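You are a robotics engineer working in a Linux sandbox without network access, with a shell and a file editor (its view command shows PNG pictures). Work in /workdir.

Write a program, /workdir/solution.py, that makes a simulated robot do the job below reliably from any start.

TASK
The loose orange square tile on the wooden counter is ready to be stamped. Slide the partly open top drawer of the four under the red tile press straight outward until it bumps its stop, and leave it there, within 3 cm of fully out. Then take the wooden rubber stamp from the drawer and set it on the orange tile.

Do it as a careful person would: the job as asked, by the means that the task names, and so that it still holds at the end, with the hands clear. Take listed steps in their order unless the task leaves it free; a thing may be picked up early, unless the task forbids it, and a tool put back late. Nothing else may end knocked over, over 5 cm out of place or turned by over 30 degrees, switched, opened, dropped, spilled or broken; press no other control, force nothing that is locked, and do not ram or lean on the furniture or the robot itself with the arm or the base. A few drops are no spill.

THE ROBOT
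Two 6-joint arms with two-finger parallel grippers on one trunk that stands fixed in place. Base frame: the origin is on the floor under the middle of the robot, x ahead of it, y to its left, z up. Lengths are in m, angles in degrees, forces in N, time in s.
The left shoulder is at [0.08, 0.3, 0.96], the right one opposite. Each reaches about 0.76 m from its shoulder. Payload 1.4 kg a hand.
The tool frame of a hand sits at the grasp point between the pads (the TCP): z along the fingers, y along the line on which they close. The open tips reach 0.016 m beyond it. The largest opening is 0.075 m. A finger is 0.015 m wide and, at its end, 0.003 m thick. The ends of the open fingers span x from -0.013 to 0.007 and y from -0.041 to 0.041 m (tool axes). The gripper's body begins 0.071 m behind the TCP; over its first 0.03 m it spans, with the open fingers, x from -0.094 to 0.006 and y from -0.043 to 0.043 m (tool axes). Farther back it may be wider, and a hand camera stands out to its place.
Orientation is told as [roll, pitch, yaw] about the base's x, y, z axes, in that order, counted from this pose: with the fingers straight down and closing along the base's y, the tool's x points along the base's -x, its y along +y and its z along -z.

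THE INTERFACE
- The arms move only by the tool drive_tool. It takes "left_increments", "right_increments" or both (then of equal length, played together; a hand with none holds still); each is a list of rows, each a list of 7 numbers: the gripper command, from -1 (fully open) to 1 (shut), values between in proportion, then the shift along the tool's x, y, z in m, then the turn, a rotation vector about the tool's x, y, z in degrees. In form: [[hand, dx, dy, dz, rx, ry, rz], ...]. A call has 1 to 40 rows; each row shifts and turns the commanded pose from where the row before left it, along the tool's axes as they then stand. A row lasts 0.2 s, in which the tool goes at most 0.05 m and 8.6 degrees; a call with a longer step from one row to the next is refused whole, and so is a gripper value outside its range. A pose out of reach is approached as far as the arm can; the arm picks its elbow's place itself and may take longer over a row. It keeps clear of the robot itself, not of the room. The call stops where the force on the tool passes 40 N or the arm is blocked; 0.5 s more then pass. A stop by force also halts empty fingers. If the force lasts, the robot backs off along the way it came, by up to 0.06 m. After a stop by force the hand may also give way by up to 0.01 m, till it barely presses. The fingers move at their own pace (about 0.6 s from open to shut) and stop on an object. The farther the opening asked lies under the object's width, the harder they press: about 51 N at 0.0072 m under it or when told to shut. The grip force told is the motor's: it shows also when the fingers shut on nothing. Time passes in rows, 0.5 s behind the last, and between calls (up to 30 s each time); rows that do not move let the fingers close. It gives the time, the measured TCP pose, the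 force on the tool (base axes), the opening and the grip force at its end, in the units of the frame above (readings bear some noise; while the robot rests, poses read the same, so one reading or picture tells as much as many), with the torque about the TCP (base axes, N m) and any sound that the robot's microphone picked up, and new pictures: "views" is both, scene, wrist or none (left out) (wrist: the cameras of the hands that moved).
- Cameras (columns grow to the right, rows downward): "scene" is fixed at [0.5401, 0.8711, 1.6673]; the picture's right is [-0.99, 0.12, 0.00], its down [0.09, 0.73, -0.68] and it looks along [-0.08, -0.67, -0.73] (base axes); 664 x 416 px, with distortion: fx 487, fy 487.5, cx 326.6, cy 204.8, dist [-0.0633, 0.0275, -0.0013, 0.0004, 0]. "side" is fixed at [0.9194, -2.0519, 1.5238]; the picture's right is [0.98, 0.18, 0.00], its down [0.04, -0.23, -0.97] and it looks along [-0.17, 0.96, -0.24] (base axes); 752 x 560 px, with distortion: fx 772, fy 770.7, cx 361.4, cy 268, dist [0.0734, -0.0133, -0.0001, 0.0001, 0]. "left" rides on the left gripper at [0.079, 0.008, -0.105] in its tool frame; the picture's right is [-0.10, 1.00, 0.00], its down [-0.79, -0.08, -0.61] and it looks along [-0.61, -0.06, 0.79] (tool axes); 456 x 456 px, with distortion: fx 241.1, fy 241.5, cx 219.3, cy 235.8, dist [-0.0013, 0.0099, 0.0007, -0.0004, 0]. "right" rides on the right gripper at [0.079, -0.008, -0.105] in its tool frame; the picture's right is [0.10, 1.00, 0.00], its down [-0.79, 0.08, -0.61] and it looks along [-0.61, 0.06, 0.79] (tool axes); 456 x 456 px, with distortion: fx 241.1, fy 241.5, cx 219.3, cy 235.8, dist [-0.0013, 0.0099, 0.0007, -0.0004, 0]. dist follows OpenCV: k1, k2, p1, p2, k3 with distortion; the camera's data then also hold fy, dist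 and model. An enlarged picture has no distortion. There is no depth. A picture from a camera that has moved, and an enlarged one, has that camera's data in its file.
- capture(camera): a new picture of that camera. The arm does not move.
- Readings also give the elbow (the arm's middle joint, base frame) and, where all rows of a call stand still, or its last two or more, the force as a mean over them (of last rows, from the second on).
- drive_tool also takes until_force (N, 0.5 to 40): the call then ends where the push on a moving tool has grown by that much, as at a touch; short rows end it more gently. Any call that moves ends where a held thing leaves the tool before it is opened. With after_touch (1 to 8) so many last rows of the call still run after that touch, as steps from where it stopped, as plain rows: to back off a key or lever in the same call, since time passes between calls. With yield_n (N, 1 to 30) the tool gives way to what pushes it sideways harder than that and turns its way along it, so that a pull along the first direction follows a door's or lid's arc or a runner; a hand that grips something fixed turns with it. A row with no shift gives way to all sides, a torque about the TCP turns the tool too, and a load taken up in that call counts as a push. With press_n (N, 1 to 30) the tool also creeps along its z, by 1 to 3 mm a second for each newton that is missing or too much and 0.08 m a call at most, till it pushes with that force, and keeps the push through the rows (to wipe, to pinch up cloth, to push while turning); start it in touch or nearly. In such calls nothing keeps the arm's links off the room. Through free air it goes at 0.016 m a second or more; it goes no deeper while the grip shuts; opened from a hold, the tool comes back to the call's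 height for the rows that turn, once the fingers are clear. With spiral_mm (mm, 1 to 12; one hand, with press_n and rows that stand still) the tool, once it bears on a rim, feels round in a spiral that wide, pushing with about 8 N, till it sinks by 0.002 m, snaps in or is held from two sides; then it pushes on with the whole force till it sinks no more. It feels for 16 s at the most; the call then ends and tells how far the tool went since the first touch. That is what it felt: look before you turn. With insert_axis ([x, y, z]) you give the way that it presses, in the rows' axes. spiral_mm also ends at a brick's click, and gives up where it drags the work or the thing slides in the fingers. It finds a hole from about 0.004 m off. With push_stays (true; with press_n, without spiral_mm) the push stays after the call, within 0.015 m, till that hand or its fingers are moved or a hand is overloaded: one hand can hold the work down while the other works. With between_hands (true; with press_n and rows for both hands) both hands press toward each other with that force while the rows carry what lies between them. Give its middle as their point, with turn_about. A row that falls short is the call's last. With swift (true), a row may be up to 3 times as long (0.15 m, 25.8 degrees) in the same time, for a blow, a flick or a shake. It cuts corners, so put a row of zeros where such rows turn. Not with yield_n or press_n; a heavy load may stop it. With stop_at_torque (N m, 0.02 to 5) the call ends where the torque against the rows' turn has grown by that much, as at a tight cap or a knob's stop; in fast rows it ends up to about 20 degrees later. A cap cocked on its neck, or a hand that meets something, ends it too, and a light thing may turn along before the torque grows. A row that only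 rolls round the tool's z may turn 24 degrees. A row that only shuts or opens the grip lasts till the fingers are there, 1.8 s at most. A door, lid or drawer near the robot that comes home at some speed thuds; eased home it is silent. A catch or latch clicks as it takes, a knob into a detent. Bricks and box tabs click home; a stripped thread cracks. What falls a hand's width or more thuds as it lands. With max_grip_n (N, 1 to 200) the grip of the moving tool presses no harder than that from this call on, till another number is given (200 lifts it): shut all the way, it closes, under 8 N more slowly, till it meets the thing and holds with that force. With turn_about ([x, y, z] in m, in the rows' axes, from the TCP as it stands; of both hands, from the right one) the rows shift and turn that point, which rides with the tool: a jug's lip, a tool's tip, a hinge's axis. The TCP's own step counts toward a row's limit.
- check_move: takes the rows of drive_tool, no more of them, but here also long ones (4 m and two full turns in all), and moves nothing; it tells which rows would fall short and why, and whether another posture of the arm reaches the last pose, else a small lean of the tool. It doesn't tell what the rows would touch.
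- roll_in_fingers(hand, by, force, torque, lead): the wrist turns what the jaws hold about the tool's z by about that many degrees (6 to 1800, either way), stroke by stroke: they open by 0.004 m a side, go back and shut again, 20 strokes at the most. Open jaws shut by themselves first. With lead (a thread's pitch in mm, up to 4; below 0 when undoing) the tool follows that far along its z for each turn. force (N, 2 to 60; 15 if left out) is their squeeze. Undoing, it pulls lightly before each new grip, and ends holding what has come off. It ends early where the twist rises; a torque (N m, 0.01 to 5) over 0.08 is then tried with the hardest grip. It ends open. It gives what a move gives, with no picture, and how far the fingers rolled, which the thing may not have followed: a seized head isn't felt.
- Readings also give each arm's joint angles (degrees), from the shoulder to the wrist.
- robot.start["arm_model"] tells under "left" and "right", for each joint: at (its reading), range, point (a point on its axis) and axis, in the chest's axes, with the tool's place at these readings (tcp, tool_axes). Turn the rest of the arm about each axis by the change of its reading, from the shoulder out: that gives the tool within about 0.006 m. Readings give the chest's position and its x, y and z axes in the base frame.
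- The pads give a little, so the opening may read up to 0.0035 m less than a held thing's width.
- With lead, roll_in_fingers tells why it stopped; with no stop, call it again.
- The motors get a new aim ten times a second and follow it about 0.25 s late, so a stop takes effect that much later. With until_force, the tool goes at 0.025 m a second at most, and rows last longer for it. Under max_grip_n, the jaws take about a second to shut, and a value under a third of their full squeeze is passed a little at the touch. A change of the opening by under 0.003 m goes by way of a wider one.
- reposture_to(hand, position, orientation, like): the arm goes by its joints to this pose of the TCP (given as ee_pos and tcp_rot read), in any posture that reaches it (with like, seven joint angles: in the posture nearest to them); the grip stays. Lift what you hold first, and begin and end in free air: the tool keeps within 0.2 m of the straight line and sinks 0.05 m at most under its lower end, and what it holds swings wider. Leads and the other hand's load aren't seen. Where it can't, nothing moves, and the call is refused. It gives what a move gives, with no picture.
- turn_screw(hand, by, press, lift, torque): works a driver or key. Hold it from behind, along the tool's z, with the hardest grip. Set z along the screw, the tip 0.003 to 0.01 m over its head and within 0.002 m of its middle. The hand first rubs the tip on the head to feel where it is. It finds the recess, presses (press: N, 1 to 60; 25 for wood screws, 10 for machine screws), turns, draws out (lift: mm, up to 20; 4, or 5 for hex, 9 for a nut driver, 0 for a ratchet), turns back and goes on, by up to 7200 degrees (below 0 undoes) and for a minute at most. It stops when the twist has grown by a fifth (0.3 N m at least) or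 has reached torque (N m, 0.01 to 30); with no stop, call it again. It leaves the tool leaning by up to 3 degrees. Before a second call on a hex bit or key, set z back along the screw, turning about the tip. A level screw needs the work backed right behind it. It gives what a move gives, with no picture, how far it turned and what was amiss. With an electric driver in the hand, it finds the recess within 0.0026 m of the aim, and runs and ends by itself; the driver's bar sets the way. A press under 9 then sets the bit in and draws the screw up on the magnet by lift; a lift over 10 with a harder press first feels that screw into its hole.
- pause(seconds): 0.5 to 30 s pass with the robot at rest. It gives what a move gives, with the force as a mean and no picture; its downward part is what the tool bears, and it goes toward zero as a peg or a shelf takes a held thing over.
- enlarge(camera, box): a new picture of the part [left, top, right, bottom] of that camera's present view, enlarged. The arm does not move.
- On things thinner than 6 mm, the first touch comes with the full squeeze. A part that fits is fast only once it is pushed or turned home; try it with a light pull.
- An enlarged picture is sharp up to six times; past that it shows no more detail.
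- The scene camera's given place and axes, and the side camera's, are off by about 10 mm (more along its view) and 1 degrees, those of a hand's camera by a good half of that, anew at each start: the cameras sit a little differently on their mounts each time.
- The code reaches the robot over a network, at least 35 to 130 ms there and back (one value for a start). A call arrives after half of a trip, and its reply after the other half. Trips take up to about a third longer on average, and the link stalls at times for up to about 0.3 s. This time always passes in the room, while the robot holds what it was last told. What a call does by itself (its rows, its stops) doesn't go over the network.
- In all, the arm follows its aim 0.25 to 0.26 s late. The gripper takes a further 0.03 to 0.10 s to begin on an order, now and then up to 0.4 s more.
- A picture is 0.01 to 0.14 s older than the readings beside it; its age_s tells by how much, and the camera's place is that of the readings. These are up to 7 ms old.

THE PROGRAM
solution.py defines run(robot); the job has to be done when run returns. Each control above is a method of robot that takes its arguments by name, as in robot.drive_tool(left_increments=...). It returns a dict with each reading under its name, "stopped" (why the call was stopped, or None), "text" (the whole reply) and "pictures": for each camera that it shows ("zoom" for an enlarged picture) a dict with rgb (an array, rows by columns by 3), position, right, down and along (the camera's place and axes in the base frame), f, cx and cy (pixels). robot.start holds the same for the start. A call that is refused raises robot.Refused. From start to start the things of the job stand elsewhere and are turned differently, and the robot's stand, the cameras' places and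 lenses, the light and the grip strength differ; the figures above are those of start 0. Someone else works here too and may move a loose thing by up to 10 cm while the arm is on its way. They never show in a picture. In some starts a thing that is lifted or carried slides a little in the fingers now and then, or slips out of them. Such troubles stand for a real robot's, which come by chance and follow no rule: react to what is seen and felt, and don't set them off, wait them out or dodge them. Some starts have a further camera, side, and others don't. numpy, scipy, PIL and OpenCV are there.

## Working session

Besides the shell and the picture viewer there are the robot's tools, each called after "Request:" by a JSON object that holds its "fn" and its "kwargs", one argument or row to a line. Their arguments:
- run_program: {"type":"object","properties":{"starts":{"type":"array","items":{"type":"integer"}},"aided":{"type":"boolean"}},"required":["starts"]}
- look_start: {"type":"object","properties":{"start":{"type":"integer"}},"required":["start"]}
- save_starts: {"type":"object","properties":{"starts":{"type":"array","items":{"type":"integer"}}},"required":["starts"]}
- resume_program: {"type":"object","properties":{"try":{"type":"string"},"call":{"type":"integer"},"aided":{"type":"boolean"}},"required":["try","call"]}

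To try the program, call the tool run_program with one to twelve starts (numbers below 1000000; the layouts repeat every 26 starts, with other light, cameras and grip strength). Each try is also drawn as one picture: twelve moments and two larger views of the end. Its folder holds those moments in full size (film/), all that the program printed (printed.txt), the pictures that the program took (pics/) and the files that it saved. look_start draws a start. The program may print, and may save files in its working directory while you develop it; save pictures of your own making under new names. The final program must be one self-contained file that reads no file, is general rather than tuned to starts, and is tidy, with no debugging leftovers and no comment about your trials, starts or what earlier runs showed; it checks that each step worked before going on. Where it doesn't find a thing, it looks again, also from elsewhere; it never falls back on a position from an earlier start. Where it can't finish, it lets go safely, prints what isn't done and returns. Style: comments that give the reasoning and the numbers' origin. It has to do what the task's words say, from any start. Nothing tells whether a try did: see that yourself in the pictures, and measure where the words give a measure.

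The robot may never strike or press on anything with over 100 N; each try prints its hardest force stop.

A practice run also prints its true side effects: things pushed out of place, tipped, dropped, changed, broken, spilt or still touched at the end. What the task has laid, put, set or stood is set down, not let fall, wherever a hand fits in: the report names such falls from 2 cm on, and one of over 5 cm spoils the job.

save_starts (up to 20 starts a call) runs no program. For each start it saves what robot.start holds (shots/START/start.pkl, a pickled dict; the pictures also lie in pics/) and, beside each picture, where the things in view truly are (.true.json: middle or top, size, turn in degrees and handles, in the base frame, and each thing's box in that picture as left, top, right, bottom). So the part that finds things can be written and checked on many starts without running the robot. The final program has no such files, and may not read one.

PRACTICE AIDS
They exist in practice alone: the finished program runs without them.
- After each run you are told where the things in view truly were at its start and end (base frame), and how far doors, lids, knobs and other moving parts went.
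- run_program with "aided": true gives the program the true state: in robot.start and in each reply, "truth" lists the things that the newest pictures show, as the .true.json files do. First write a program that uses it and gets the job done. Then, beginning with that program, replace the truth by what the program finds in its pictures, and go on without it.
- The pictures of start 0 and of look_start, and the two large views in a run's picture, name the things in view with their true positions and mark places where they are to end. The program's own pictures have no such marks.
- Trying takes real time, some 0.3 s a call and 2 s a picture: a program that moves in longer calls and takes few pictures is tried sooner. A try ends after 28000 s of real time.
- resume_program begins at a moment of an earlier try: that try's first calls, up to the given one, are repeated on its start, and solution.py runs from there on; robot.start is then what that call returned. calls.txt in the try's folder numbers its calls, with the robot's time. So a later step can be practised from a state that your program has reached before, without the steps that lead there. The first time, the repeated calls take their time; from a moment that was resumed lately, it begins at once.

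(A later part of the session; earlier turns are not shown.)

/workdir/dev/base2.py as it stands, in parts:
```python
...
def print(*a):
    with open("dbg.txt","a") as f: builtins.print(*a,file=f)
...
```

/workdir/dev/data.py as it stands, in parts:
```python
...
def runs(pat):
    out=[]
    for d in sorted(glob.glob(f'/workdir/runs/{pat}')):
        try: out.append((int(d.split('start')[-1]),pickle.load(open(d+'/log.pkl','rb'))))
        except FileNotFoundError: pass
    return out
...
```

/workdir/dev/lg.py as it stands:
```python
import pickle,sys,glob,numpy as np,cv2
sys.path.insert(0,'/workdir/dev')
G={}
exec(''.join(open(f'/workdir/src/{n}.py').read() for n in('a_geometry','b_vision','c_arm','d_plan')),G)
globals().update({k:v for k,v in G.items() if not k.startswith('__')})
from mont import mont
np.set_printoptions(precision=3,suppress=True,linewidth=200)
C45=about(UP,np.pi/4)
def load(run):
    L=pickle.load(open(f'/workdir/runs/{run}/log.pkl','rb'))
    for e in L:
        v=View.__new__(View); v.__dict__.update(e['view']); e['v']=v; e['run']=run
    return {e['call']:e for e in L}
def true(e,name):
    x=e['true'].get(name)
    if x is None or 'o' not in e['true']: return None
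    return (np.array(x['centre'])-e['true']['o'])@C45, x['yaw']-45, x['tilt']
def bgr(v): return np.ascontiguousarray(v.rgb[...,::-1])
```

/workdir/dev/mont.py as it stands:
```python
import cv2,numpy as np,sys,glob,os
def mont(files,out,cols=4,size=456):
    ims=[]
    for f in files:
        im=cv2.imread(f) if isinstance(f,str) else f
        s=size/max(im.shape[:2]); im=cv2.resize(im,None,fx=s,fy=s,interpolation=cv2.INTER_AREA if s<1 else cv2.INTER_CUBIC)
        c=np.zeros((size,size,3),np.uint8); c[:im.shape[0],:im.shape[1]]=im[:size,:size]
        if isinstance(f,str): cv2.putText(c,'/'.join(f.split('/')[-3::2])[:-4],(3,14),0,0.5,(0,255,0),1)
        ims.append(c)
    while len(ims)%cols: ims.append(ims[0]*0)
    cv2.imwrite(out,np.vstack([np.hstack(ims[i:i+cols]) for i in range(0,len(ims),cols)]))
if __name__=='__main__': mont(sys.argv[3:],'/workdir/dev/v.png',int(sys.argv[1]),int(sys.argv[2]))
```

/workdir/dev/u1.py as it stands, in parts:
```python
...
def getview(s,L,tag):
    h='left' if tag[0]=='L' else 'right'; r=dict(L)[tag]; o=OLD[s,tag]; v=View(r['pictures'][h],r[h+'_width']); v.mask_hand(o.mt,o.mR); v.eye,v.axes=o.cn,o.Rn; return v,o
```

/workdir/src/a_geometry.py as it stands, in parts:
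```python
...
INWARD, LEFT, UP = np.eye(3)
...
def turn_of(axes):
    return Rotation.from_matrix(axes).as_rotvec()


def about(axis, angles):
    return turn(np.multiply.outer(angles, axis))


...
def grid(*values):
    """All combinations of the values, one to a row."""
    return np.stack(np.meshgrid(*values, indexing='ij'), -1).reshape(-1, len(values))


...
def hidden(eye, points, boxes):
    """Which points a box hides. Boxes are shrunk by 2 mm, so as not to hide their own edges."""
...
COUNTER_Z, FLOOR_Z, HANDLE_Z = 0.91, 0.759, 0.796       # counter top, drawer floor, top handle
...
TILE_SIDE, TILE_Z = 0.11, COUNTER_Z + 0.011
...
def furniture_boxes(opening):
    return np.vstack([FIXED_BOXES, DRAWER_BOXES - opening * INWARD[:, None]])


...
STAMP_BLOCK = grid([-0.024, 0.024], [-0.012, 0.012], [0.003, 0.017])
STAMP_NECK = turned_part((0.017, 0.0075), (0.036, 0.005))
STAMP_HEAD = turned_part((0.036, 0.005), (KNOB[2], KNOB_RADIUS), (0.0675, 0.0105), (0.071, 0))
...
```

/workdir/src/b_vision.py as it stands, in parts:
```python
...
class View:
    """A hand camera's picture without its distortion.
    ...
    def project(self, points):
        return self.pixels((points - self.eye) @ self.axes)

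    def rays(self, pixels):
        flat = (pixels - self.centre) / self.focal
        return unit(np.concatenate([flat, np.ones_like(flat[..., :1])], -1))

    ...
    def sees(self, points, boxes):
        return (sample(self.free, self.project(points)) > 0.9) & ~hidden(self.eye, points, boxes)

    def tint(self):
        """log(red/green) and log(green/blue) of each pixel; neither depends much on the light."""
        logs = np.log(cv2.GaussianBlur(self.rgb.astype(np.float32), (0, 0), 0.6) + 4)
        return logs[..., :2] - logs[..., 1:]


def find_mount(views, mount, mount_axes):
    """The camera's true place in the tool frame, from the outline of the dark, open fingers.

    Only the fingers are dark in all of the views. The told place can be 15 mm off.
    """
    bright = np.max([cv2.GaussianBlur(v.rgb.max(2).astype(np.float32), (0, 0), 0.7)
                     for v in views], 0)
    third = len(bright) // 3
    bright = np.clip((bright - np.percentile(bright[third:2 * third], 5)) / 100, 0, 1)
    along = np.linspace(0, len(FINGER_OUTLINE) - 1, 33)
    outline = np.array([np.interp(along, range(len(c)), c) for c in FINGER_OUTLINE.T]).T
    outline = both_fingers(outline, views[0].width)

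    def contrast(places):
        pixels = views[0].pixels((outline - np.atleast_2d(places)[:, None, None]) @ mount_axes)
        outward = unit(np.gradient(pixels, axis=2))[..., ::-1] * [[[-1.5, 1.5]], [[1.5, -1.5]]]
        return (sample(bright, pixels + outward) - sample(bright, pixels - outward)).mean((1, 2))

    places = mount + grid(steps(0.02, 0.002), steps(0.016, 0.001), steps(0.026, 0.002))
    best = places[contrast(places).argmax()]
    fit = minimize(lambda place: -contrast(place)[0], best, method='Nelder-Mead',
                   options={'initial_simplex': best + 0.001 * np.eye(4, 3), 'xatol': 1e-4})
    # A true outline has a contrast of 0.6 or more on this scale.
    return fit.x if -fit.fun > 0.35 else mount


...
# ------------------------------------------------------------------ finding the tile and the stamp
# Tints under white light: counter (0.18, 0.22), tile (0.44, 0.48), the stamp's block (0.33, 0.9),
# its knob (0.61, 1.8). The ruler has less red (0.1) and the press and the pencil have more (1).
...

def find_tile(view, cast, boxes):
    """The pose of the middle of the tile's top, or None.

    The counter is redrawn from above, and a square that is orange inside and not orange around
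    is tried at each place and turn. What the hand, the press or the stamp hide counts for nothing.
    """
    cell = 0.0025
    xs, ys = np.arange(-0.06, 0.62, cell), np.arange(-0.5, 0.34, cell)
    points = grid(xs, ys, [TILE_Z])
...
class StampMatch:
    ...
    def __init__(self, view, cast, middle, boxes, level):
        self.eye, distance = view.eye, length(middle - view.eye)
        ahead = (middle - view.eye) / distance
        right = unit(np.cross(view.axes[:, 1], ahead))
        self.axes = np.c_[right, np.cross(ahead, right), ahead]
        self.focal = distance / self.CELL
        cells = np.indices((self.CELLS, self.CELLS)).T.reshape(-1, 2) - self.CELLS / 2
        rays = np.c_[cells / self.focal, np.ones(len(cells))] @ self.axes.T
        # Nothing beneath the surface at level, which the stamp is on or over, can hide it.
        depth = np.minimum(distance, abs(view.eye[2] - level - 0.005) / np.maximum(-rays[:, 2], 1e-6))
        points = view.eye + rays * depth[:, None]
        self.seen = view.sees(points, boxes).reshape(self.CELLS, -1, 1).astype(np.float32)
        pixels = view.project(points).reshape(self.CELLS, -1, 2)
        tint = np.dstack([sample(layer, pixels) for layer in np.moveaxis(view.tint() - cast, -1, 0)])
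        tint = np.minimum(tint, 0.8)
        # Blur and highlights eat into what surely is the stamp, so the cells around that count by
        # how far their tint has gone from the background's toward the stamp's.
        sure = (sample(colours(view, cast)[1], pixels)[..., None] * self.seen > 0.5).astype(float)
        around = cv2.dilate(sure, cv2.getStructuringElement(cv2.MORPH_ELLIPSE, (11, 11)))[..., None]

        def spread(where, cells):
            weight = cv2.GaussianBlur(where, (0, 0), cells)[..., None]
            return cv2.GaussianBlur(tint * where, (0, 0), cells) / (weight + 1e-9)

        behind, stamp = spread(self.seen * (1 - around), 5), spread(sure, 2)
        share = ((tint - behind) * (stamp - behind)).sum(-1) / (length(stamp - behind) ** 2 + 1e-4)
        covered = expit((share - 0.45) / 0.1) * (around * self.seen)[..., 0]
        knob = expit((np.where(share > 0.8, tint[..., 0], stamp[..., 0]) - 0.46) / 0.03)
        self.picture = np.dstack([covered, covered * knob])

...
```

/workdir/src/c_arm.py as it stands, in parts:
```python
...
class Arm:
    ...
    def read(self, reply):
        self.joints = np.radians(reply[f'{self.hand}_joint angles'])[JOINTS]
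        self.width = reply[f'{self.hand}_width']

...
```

View /workdir/dev/v.png

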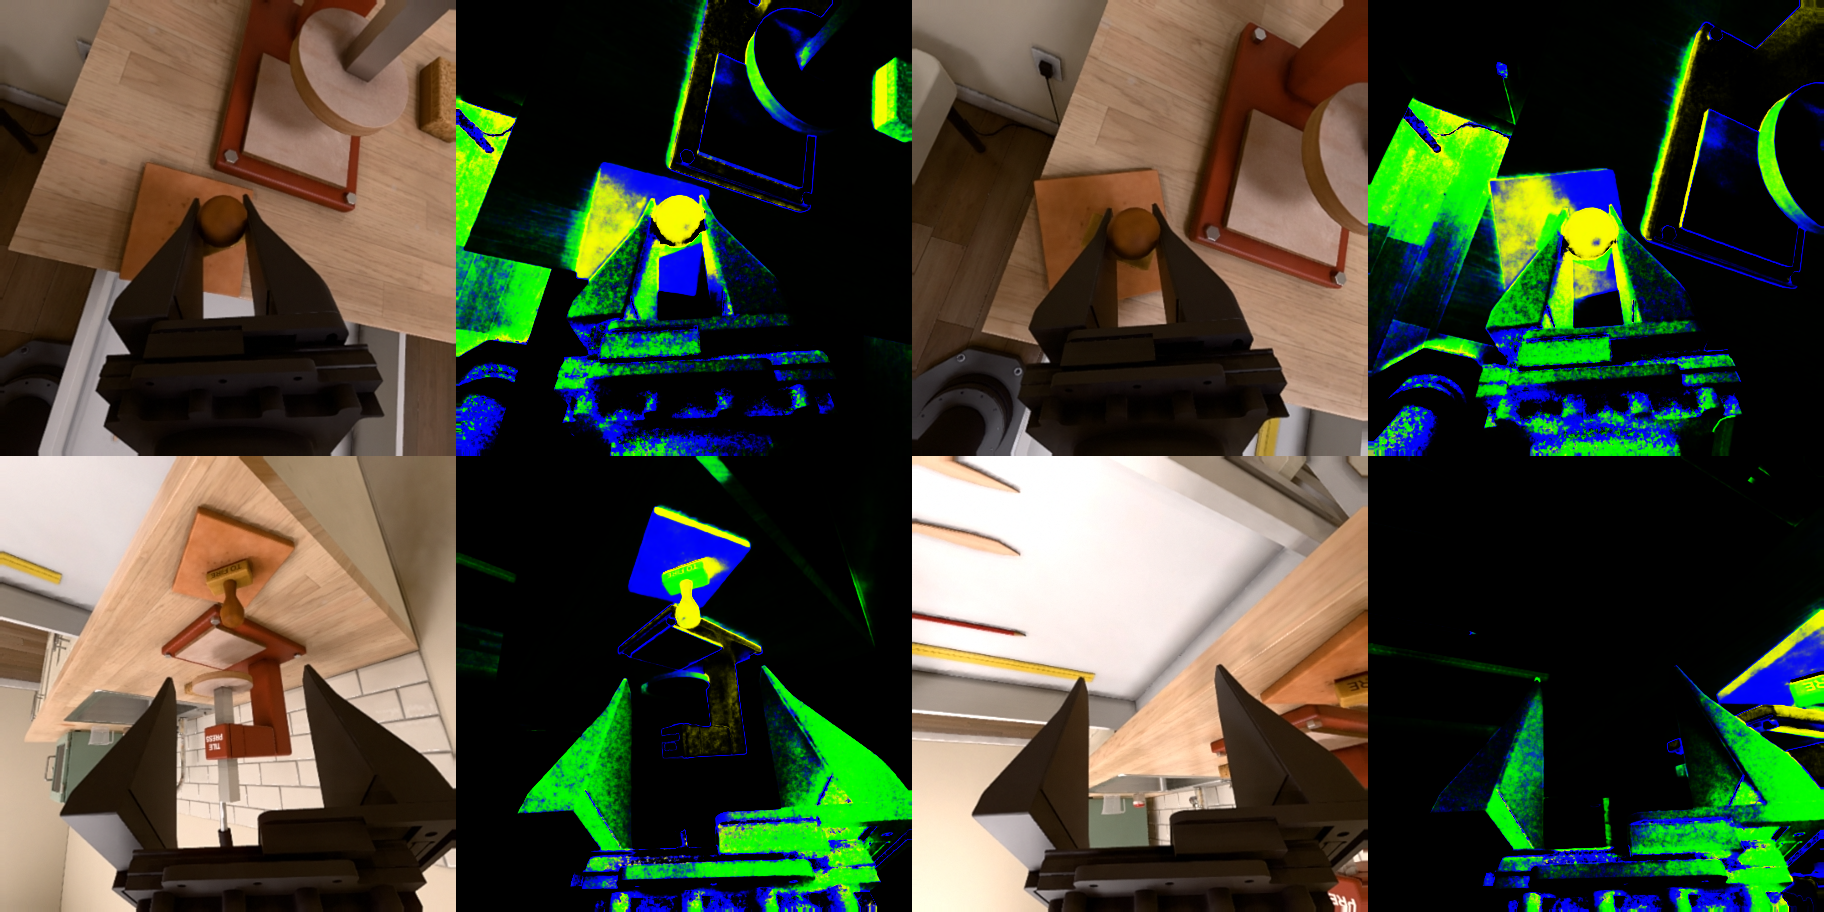

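```bash
cd /workdir/dev && cat u1.py | head -40; python - <<'EOF'
import matplotlib
print(matplotlib.__version__)
EOF
cat > w2.py <<'EOF'
from lg import *
# sample labelled pixels using the truth
def stamp_pose(e):
    c,yaw,tilt=true(e,'rubber stamp'); R=about(UP,np.radians(yaw)); return c-.0355*UP,R,tilt
def mask(v,pts):
    m=np.zeros(v.free.shape,np.uint8); loc=(pts-v.eye)@v.axes
    if (loc[:,2]<.02).any(): return m
    cv2.fillConvexPoly(m,cv2.convexHull((v.project(pts)*16).astype(np.int32)),1,shift=4); return m
def er(m,k): return cv2.erode(m,np.ones((k,k),np.uint8))
def di(m,k): return cv2.dilate(m,np.ones((k,k),np.uint8))
def labelled(e):
    v=e['v']; out={}
    if true(e,'rubber stamp') is None: kn=bl=nk=np.zeros(v.free.shape,np.uint8); tilt=0
    else:
        f,R,tilt=stamp_pose(e)
        kn=mask(v,STAMP_HEAD@R.T+f); bl=mask(v,STAMP_BLOCK@R.T+f); nk=mask(v,STAMP_NECK@R.T+f)
    ys,xs=np.indices(v.free.shape); rays=v.rays(np.dstack([xs,ys]).astype(float))@v.axes.T
    def vis(m,z):
        i=np.nonzero(m*(v.free>0)); p=v.eye+rays[i]*((z-v.eye[2])/rays[i][:,2])[:,None]
        k=~hidden(v.eye,p,np.vstack([furniture_boxes(e['opening'])])); return v.rgb[i][k]
    c,yaw,_=true(e,'terracotta tile'); R=about(UP,np.radians(yaw))
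    t=mask(v,grid([-.048,.048],[-.048,.048],[.006])@R.T+c); T=mask(v,grid([-.07,.07],[-.07,.07],[.006])@R.T+c)
    out['tile']=vis(t*(1-di(kn|bl|nk,13)),TILE_Z)
    co=mask(v,grid([.01,.11],[-.1,.27],[.91]))|mask(v,grid([.01,.3],[.15,.27],[.91]))
    out['counter']=vis(co*(1-T)*(1-di(kn|bl|nk,13)),.912)
    if tilt<5 and kn.any():
        out['knob']=vis(er(kn,9),f[2]+.05); out['block']=vis(er(bl,7)*(1-di(kn|nk,9)),f[2]+.015)
    return out
if __name__=='__main__':
    ims=[]
    col=dict(tile=(255,0,0),counter=(160,160,160),knob=(0,0,255),block=(0,160,0))
    for run in ('010_start2','010_start4','010_start9'):
        A=np.full((456,456,3),255,np.uint8); B=A.copy(); C=A.copy()
        for c,e in load(run).items():
            if e['hand']!='left': continue
            for k,p in labelled(e).items():
                if not len(p): continue
                p=p[np.random.permutation(len(p))[:600]].astype(float)+np.random.rand(min(600,len(p)),3)-.5
                l=np.log(p+4)
                for im,x,y in((A,p[:,0]/256,(l[:,0]-l[:,1])/1.),(B,p[:,0]/256,(l[:,1]-l[:,2])/2.),(C,(l[:,0]-l[:,1]),(l[:,1]-l[:,2])/2)):
                    im[np.clip(455-y*455,0,455).astype(int),np.clip(x*455,0,455).astype(int)]=col[k]
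        ims+=[A,B,C]
    mont(ims,'v.png',3,456)
EOF
python w2.py
```

```text
import sys,time; sys.path.insert(0,'/workdir/dev')
from lay import *; from mont import mont
exec(open('/workdir/src/a_geometry.py').read()+open('/workdir/src/b_vision.py').read())
np.set_printoptions(precision=1,suppress=True,linewidth=220)
def tool_axes(rpy): return Rotation.from_euler('xyz',rpy,degrees=True).as_matrix()@np.diag([-1.,1,-1])
import p1; M,ALL=pickle.load(open('/workdir/dev/views2.pkl','rb')); OLD={(v.s,v.tag):v for v in ALL}; LY=layouts()
def getview(s,L,tag):
    h='left' if tag[0]=='L' else 'right'; r=dict(L)[tag]; o=OLD[s,tag]; v=View(r['pictures'][h],r[h+'_width']); v.mask_hand(o.mt,o.mR); v.eye,v.axes=o.cn,o.Rn; return v,oTraceback (most recent call last):
  File "<stdin>", line 1, in <module>
ModuleNotFoundError: No module named 'matplotlib'
```

View /workdir/dev/v.png

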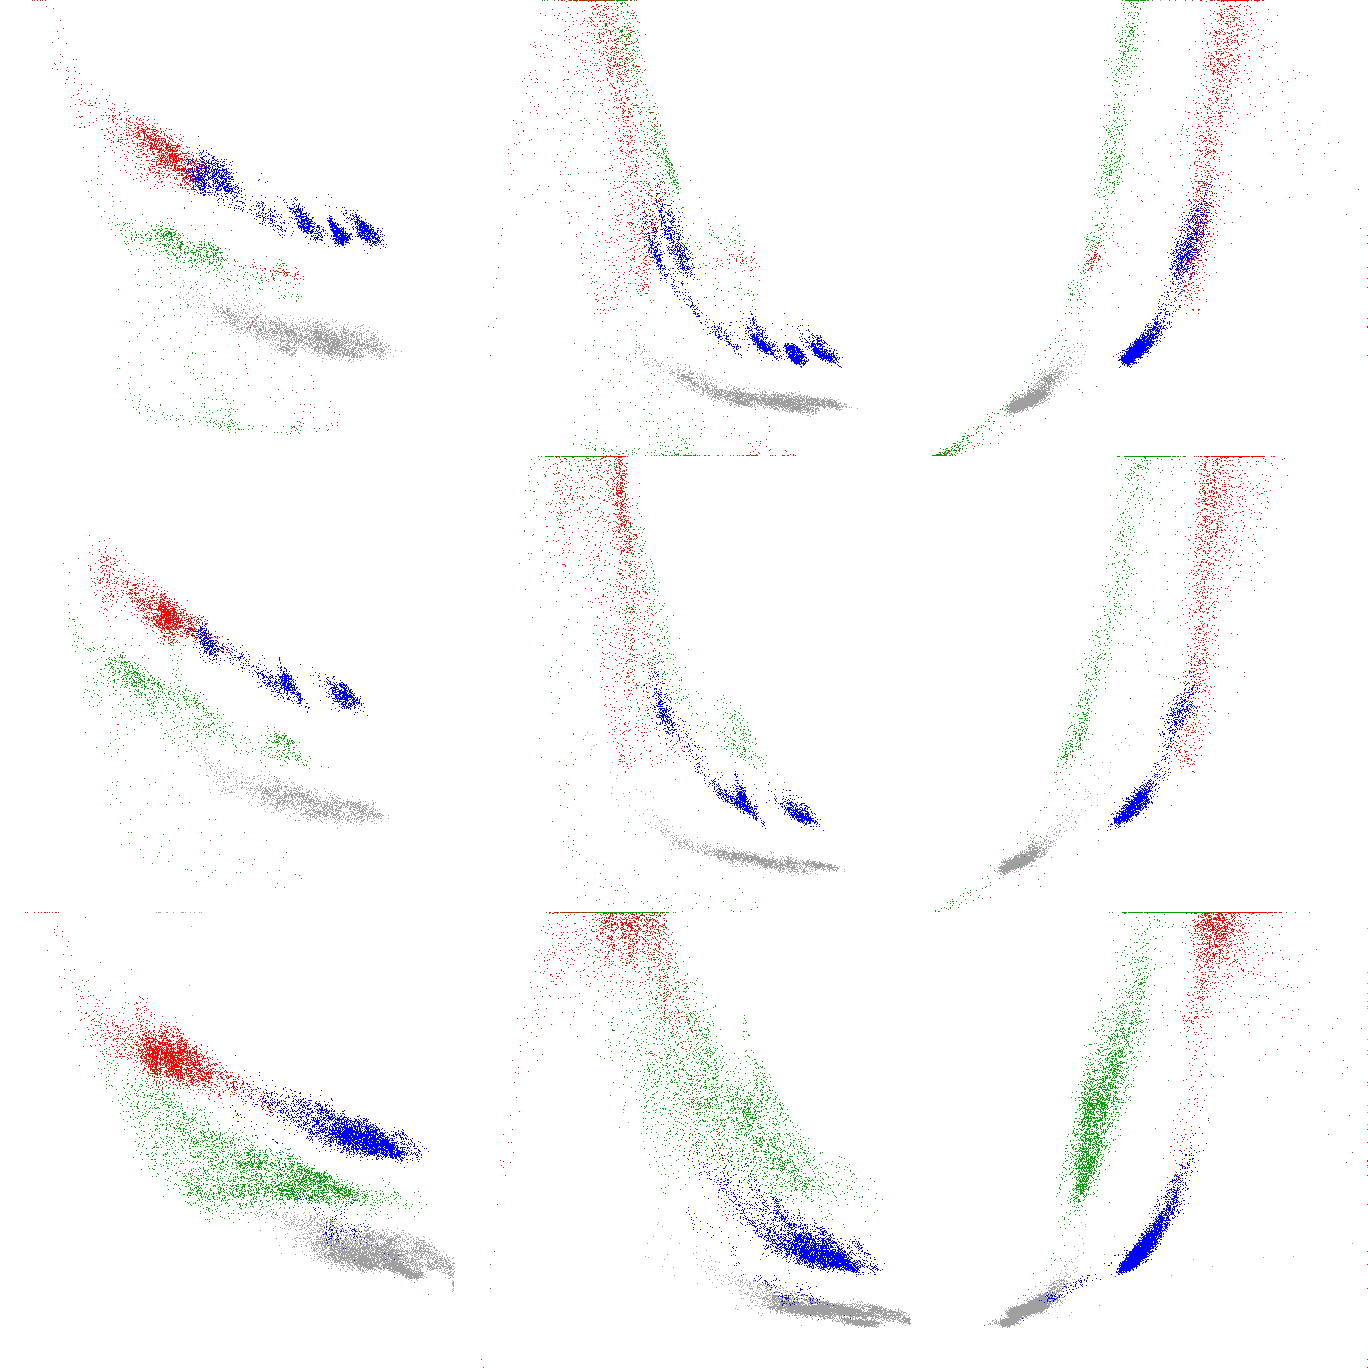

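```bash
cd /workdir/dev && cat > w3.py <<'EOF'
from w2 import *
def lin(p):
    c=p/255.; c=np.where(c<.04045,c/12.92,((np.maximum(c,0)+.055)/1.055)**2.4)
    m=np.maximum(c.min(-1,keepdims=True),0); off=np.where(m<.04,np.sqrt(m/6.25)-m,.04)
    return c+off
if __name__=='__main__':
    ims=[]
    col=dict(tile=(255,0,0),counter=(160,160,160),knob=(0,0,255),block=(0,160,0))
    for run in ('010_start2','010_start4','010_start9'):
        A=np.full((456,456,3),255,np.uint8); B=A.copy(); C=A.copy()
        for c,e in load(run).items():
            if e['hand']!='left': continue
            e['v'].rgb=cv2.GaussianBlur(e['v'].rgb.astype(np.float32),(0,0),.8)
            for k,p in labelled(e).items():
                if not len(p): continue
                p=p[np.random.permutation(len(p))[:600]].astype(float)
                l=np.log(lin(p)+1e-4)
                for im,x,y in((A,p[:,0]/256,(l[:,0]-l[:,1])/1.5),(B,p[:,0]/256,(l[:,1]-l[:,2])/1.5),(C,(l[:,0]-l[:,1])/1.5,(l[:,1]-l[:,2])/1.5)):
                    im[np.clip(455-y*455,0,455).astype(int),np.clip(x*455,0,455).astype(int)]=col[k]
        ims+=[A,B,C]
    mont(ims,'v.png',3,456)
EOF
python w3.py
```

```text
(no output)
```

View /workdir/dev/v.png

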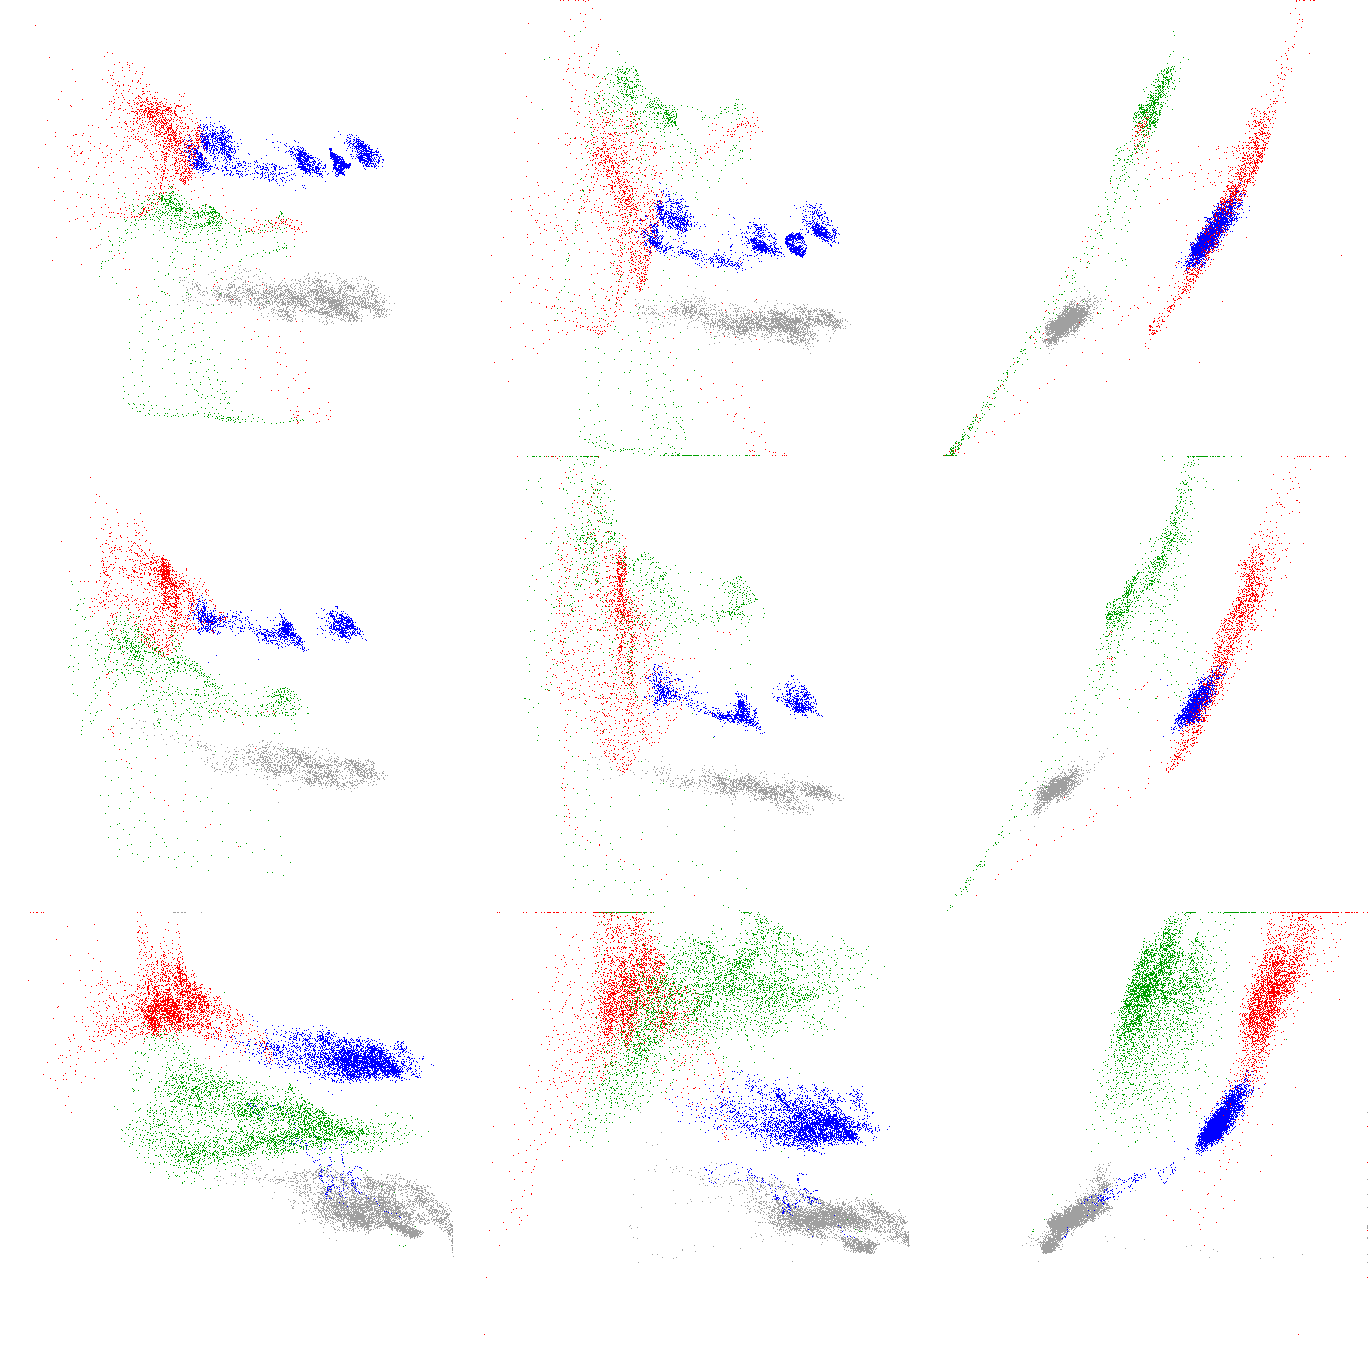

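```bash
cd /workdir/dev && cat u2.py; cat lay.py | head -40; cat data.py | head -30
```

```text
exec(open('/workdir/dev/u1.py').read())
for s,L in runs('00[567]_*'):
    if (s,'L1') not in OLD: continue
    l=LY[s]; txt='%2d'%s; t0=time.time(); cast={}
    for tag in ('L1','R1','L2','L3','R6'):
        v,o=getview(s,L,tag); op=0.1 if tag[1]=='1' else 0.475; B=furniture_boxes(op); c=colour_cast(v,B)
        cast.setdefault(tag[0],c if c is not None else np.zeros(2)); txt+=' |%s %s'%(tag,'-' if c is None else '%d,%d'%tuple(c*100))
        if tag in('L1','L2'):
            t=find_tile(v,cast[tag[0]],B); txt+=' T'+('None' if t is None else str((t[0]-l['tile'])[:2]*1000))
        if tag[1]!='1':
            t=find_stamp(v,cast[tag[0]],op,None); txt+=' S'+('None' if t is None else str((t[0]-np.r_[l['stamp'][:2],.759])*1000)+'%d'%((np.degrees(turn_of(t[1])[2])-l['syaw']+90)%180-90)+('' if t[1][2,2]>.9 else 'LYING'))
    print(txt,'%.1f'%(time.time()-t0))
from data import *
import pickle,os
def layouts():
    if os.path.exists('/workdir/dev/lay.pkl'): return pickle.load(open('/workdir/dev/lay.pkl','rb'))
    out={}
    R={s:L for s,L in runs('00[3567]_*')}
    for s in range(26):
        T=things(s); o=origin(s); f=lambda x:C45.T@(np.array(x)-o)
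        st=T.get('rubber stamp')
        if st: p=f(st['centre'])-[.375,0,0]
        else:
            st=[truth(r,'rubber stamp') for t,r in R[s] if t in('R6','L2','L3') and truth(r,'rubber stamp')][-1]; p=f(st['centre'])
        ti=T['terracotta tile']
        out[s]=dict(o=o,stamp=p,syaw=st['yaw']-45,tile=f(ti['centre']),tyaw=ti['yaw']-45)
    pickle.dump(out,open('/workdir/dev/lay.pkl','wb')); return out
import pickle,glob,re,numpy as np,sys
sys.path.insert(0,'/workdir/dev')
from cam import *
def runs(pat):
    out=[]
    for d in sorted(glob.glob(f'/workdir/runs/{pat}')):
        try: out.append((int(d.split('start')[-1]),pickle.load(open(d+'/log.pkl','rb'))))
        except FileNotFoundError: pass
    return out
def truth(r,name):
    t=r.get('truth',[]); t=t['things'] if isinstance(t,dict) else t
    for x in t:
        if x['name']==name: return x
```

```bash
cd /workdir/dev && cat > w4.py <<'EOF'
# one data set: list of dict(v, opening, tile pose, stamp pose, start, tag)
import pickle
exec(open('/workdir/dev/u1.py').read())
D=[]
for s,L in runs('00[567]_*'):
    if (s,'L1') not in OLD: continue
    l=LY[s]
    for tag in ('L1','R1','L2','L3','R6'):
        v,o=getview(s,L,tag); op=0.1 if tag[1]=='1' else 0.475
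        D.append(dict(s=s,tag=tag,view=vars(v),opening=op,tile=(np.r_[l['tile'][:2],TILE_Z],about(UP,np.radians(l['tyaw']))),
            stamp=(np.r_[l['stamp'][0]+.475-op,l['stamp'][1],.759],about(UP,np.radians(l['syaw'])))))
for d in D: d['view']['free']=d['view']['free'].astype(np.uint8)
pickle.dump(D,open('old.pkl','wb')); print(len(D))
EOF
python w4.py; cat > w5.py <<'EOF'
from w3 import *
def old():
    D=pickle.load(open('/workdir/dev/old.pkl','rb'))
    for e in D:
        v=View.__new__(View); v.__dict__.update(e['view']); v.free=v.free.astype(np.float32); e['v']=v
        yaw=lambda R:np.degrees(turn_of(R)[2])+45
        e['true']={'o':np.zeros(3),'rubber stamp':dict(centre=C45@(e['stamp'][0]+.0355*UP),yaw=yaw(e['stamp'][1]),tilt=0),'terracotta tile':dict(centre=C45@(e['tile'][0]-.006*UP),yaw=yaw(e['tile'][1]),tilt=0)}
    return D
if __name__=='__main__':
    np.set_printoptions(precision=2)
    D=old()
    for s in sorted({e['s'] for e in D}):
        P={}
        for e in D:
            if e['s']==s and e['tag'][0]=='L':
                e['v'].rgb=cv2.GaussianBlur(e['v'].rgb.astype(np.float32),(0,0),.7)
                for k,p in labelled(e).items(): P.setdefault(k,[]).append(p)
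        T={}
        for k in P:
            l=np.log(lin(np.vstack(P[k]))+1e-4); T[k]=l[:,:2]-l[:,1:]
        c=np.median(T['counter'],0); out='%2d c %s'%(s,c)
        for k in ('counter','tile','knob','block'):
            t=T[k]-c
            if len(t): out+=' | %s r%s y%s'%(k[0],np.percentile(t[:,0],[20,50,90]),np.percentile(t[:,1],[20,50,90]))
        print(out.replace('0.','.').replace('  ',' '))
EOF
python w5.py
```

```text
90
 0 c [.46 .47] | c r[-.03 .  .06] y[-.04 .  .06] | t r[.44 .47 .51] y[.26 .29 .35] | k r[.66 .69 .72] y[.68 .71 .78] | b r[.22 .25 .29] y[.63 .69 .76]
 1 c [.63 .53] | c r[-.03 .  .06] y[-.04 .  .05] | t r[.42 .45 .49] y[.21 .24 .29] | k r[.59 .63 .73] y[.47 .58 .72] | b r[.19 .23 .31] y[.46 .57 .68]
 3 c [.37 .4 ] | c r[-.03 .  .06] y[-.02 .  .05] | t r[.43 .45 .48] y[.23 .25 .29] | k r[.55 .6 .65] y[.46 .6 .7 ] | b r[.19 .22 .28] y[.34 .61 .73]
 4 c [.46 .38] | c r[-.03 .  .05] y[-.02 .  .04] | t r[.44 .46 .5 ] y[.25 .27 .31] | k r[.61 .64 .7 ] y[.56 .63 .73] | b r[.19 .21 .29] y[.49 .58 .67]
 8 c [.49 .55] | c r[-.03 .  .05] y[-.02 .  .04] | t r[.43 .45 .49] y[.21 .24 .3 ] | k r[.64 .68 .78] y[.6 .7 1.09] | b r[.2 .24 .33] y[.5 .66 .94]
10 c [.48 .44] | c r[-.04 -.  .08] y[-.03 .  .07] | t r[.44 .47 .51] y[.26 .28 .34] | k r[.63 .67 .73] y[.64 .78 .88] | b r[.23 .27 .34] y[.68 .78 .92]
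11 c [.44 .36] | c r[-.03 .  .05] y[-.02 .  .03] | t r[.43 .45 .49] y[.21 .24 .28] | k r[.54 .59 .65] y[.39 .53 .66] | b r[.15 .2 .27] y[.38 .59 .71]
12 c [.42 .4 ] | c r[-.03 .  .05] y[-.02 .  .04] | t r[.45 .47 .5 ] y[.25 .26 .3 ] | k r[.59 .63 .69] y[.5 .63 .72] | b r[.2 .24 .33] y[.43 .65 .76]
13 c [.48 .45] | c r[-.03 .  .05] y[-.03 .  .04] | t r[.45 .48 .52] y[.22 .28 .32] | k r[.65 .67 .74] y[.6 .69 .77] | b r[.25 .29 .36] y[.61 .73 .83]
14 c [.45 .52] | c r[-.05 .  .07] y[-.03 .  .05] | t r[.46 .49 .52] y[.28 .3 .36] | k r[.61 .65 .71] y[.55 .66 .78] | b r[.22 .25 .32] y[.6 .66 .8 ]
15 c [.38 .42] | c r[-.04 .  .06] y[-.04 .  .05] | t r[.42 .45 .5 ] y[.21 .26 .31] | k r[.61 .65 .69] y[.54 .61 .69] | b r[.21 .23 .29] y[.51 .65 .76]
17 c [.31 .37] | c r[-.03 .  .06] y[-.02 .  .04] | t r[.48 .5 .54] y[.31 .35 .4 ] | k r[.63 .65 .69] y[.65 .71 .79] | b r[.22 .25 .27] y[.58 .7 .78]
18 c [.34 .4 ] | c r[-.08 .  .09] y[-.04 .  .05] | t r[.44 .52 .58] y[.21 .31 .36] | k r[.69 .72 .76] y[.6 .67 .74] | b r[.29 .3 .35] y[.64 .72 .81]
19 c [.56 .48] | c r[-.03 .  .05] y[-.03 .  .04] | t r[.42 .45 .49] y[.23 .25 .3 ] | k r[.59 .64 .7 ] y[.54 .64 .84] | b r[.19 .22 .29] y[.52 .68 .8 ]
20 c [.39 .37] | c r[-.06 .  .06] y[-.05 .  .05] | t r[.36 .48 .54] y[.11 .29 .35] | k r[.68 .72 .77] y[.71 .81 .86] | b r[.27 .31 .37] y[.68 .8 .89]
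22 c [.53 .47] | c r[-.03 .  .06] y[-.03 .  .05] | t r[.41 .46 .51] y[.16 .26 .33] | k r[.62 .66 .76] y[.58 .67 .88] | b r[.17 .25 .35] y[.32 .67 .79]
23 c [.5 .49] | c r[-.03 .  .07] y[-.04 .  .06] | t r[.44 .47 .53] y[.21 .28 .34] | k r[.64 .66 .74] y[.61 .67 .85] | b r[.23 .26 .29] y[.6 .66 .72]
25 c [.44 .41] | c r[-.03 .  .07] y[-.02 .  .06] | t r[.47 .49 .53] y[.3 .33 .38] | k r[.66 .68 .72] y[.7 .77 .8 ] | b r[.24 .27 .29] y[.71 .76 .83]
```

```bash
cd /workdir && python - <<'EOF'
import re
p='src/b_vision.py'; s=open(p).read()
a=s.index("    def tint(self):"); b=s.index("def find_mount")
s=s[:a]+'''    def tint(self):
        """log(red/green) and log(green/blue) of the light at each pixel, alike in sun and shade.

        The pictures are gamma coded, and up to 4 % of white is taken off all three channels, which
        makes shade look more coloured than it is. Both are undone.
        """
        light = (cv2.GaussianBlur(self.rgb.astype(np.float32), (0, 0), 0.7) / 269 + 0.052) ** 2.4
        least = np.minimum(light.min(2, keepdims=True), 0.04)
        logs = np.log(light + 0.4 * np.sqrt(least) - least)
        return logs[..., :2] - logs[..., 1:]


'''+s[b:]
a=s.index("# Tints under white light"); b=s.index("def find_tile")
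s=s[:a]+'''# The counter's tint is near COUNTER_TINT and shows the colour of the light. Counted from it, the
# tile has (0.47, 0.28), the stamp's knob (0.66, 0.67) and its block (0.25, 0.67), all to about
# 0.05. The ruler has less red than the block; the press and the pencil have more than the knob.

COUNTER_TINT = np.array([0.45, 0.44])


def counter_tint(view, boxes):
    """The counter's tint in this picture, or None if little of it shows."""
    points = grid(np.arange(0.01, 0.6, 0.01), np.arange(-0.3, 0.28, 0.01), [COUNTER_Z])
    pixels = view.project(points[view.sees(points, boxes)]).astype(int)
    if len(pixels) < 500:
        return None
    return np.median(view.tint()[pixels[:, 1], pixels[:, 0]], 0)


def colours(view, cast):
    """How much each pixel looks like the tile, the stamp and the stamp's knob, from 0 to 1."""
    red, yellow = np.moveaxis(view.tint() - cast.astype(np.float32), -1, 0)
    block = expit((yellow - red - 0.15) / 0.04) * expit((red - 0.1) / 0.03)
    orange = expit((red - 0.3) / 0.03) * expit((0.95 - red) / 0.04) * expit((yellow - 0.1) / 0.03)
    deep = expit((yellow - 0.45) / 0.03)
    knob = orange * deep * (1 - block)
    return orange * (1 - deep), block * deep + knob, knob


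'''+s[b:]
s=s.replace("tint = np.minimum(tint, 0.8)","tint = np.minimum(tint, 0.7)")
s=s.replace("stamp[..., 0]) - 0.46) / 0.03)","stamp[..., 0]) - 0.44) / 0.03)")
open(p,'w').write(s)
EOF
cd dev && cat > w1.py <<'EOF'
from lg import *
def getcast(L):
    for e in L.values():
        if e['hand']=='left':
            c=counter_tint(e['v'],furniture_boxes(e['opening']))
            if c is not None: return c
if __name__=='__main__':
  ims=[]
  for run,cs in (('010_start2',(43,41)),('010_start4',(41,27)),('010_start9',(52,41))):
    L=load(run); cast=getcast(L); print(cast)
    for c in cs:
        v=L[c]['v']
        t,s,k=colours(v,cast)
        ims+=[bgr(v),(np.dstack([t,s,k])*255).astype(np.uint8)]
  mont(ims,'/workdir/dev/v.png',4,456)
EOF
python w1.py
```

```text
[0.509 0.437]
[0.459 0.384]
[0.499 0.469]
```

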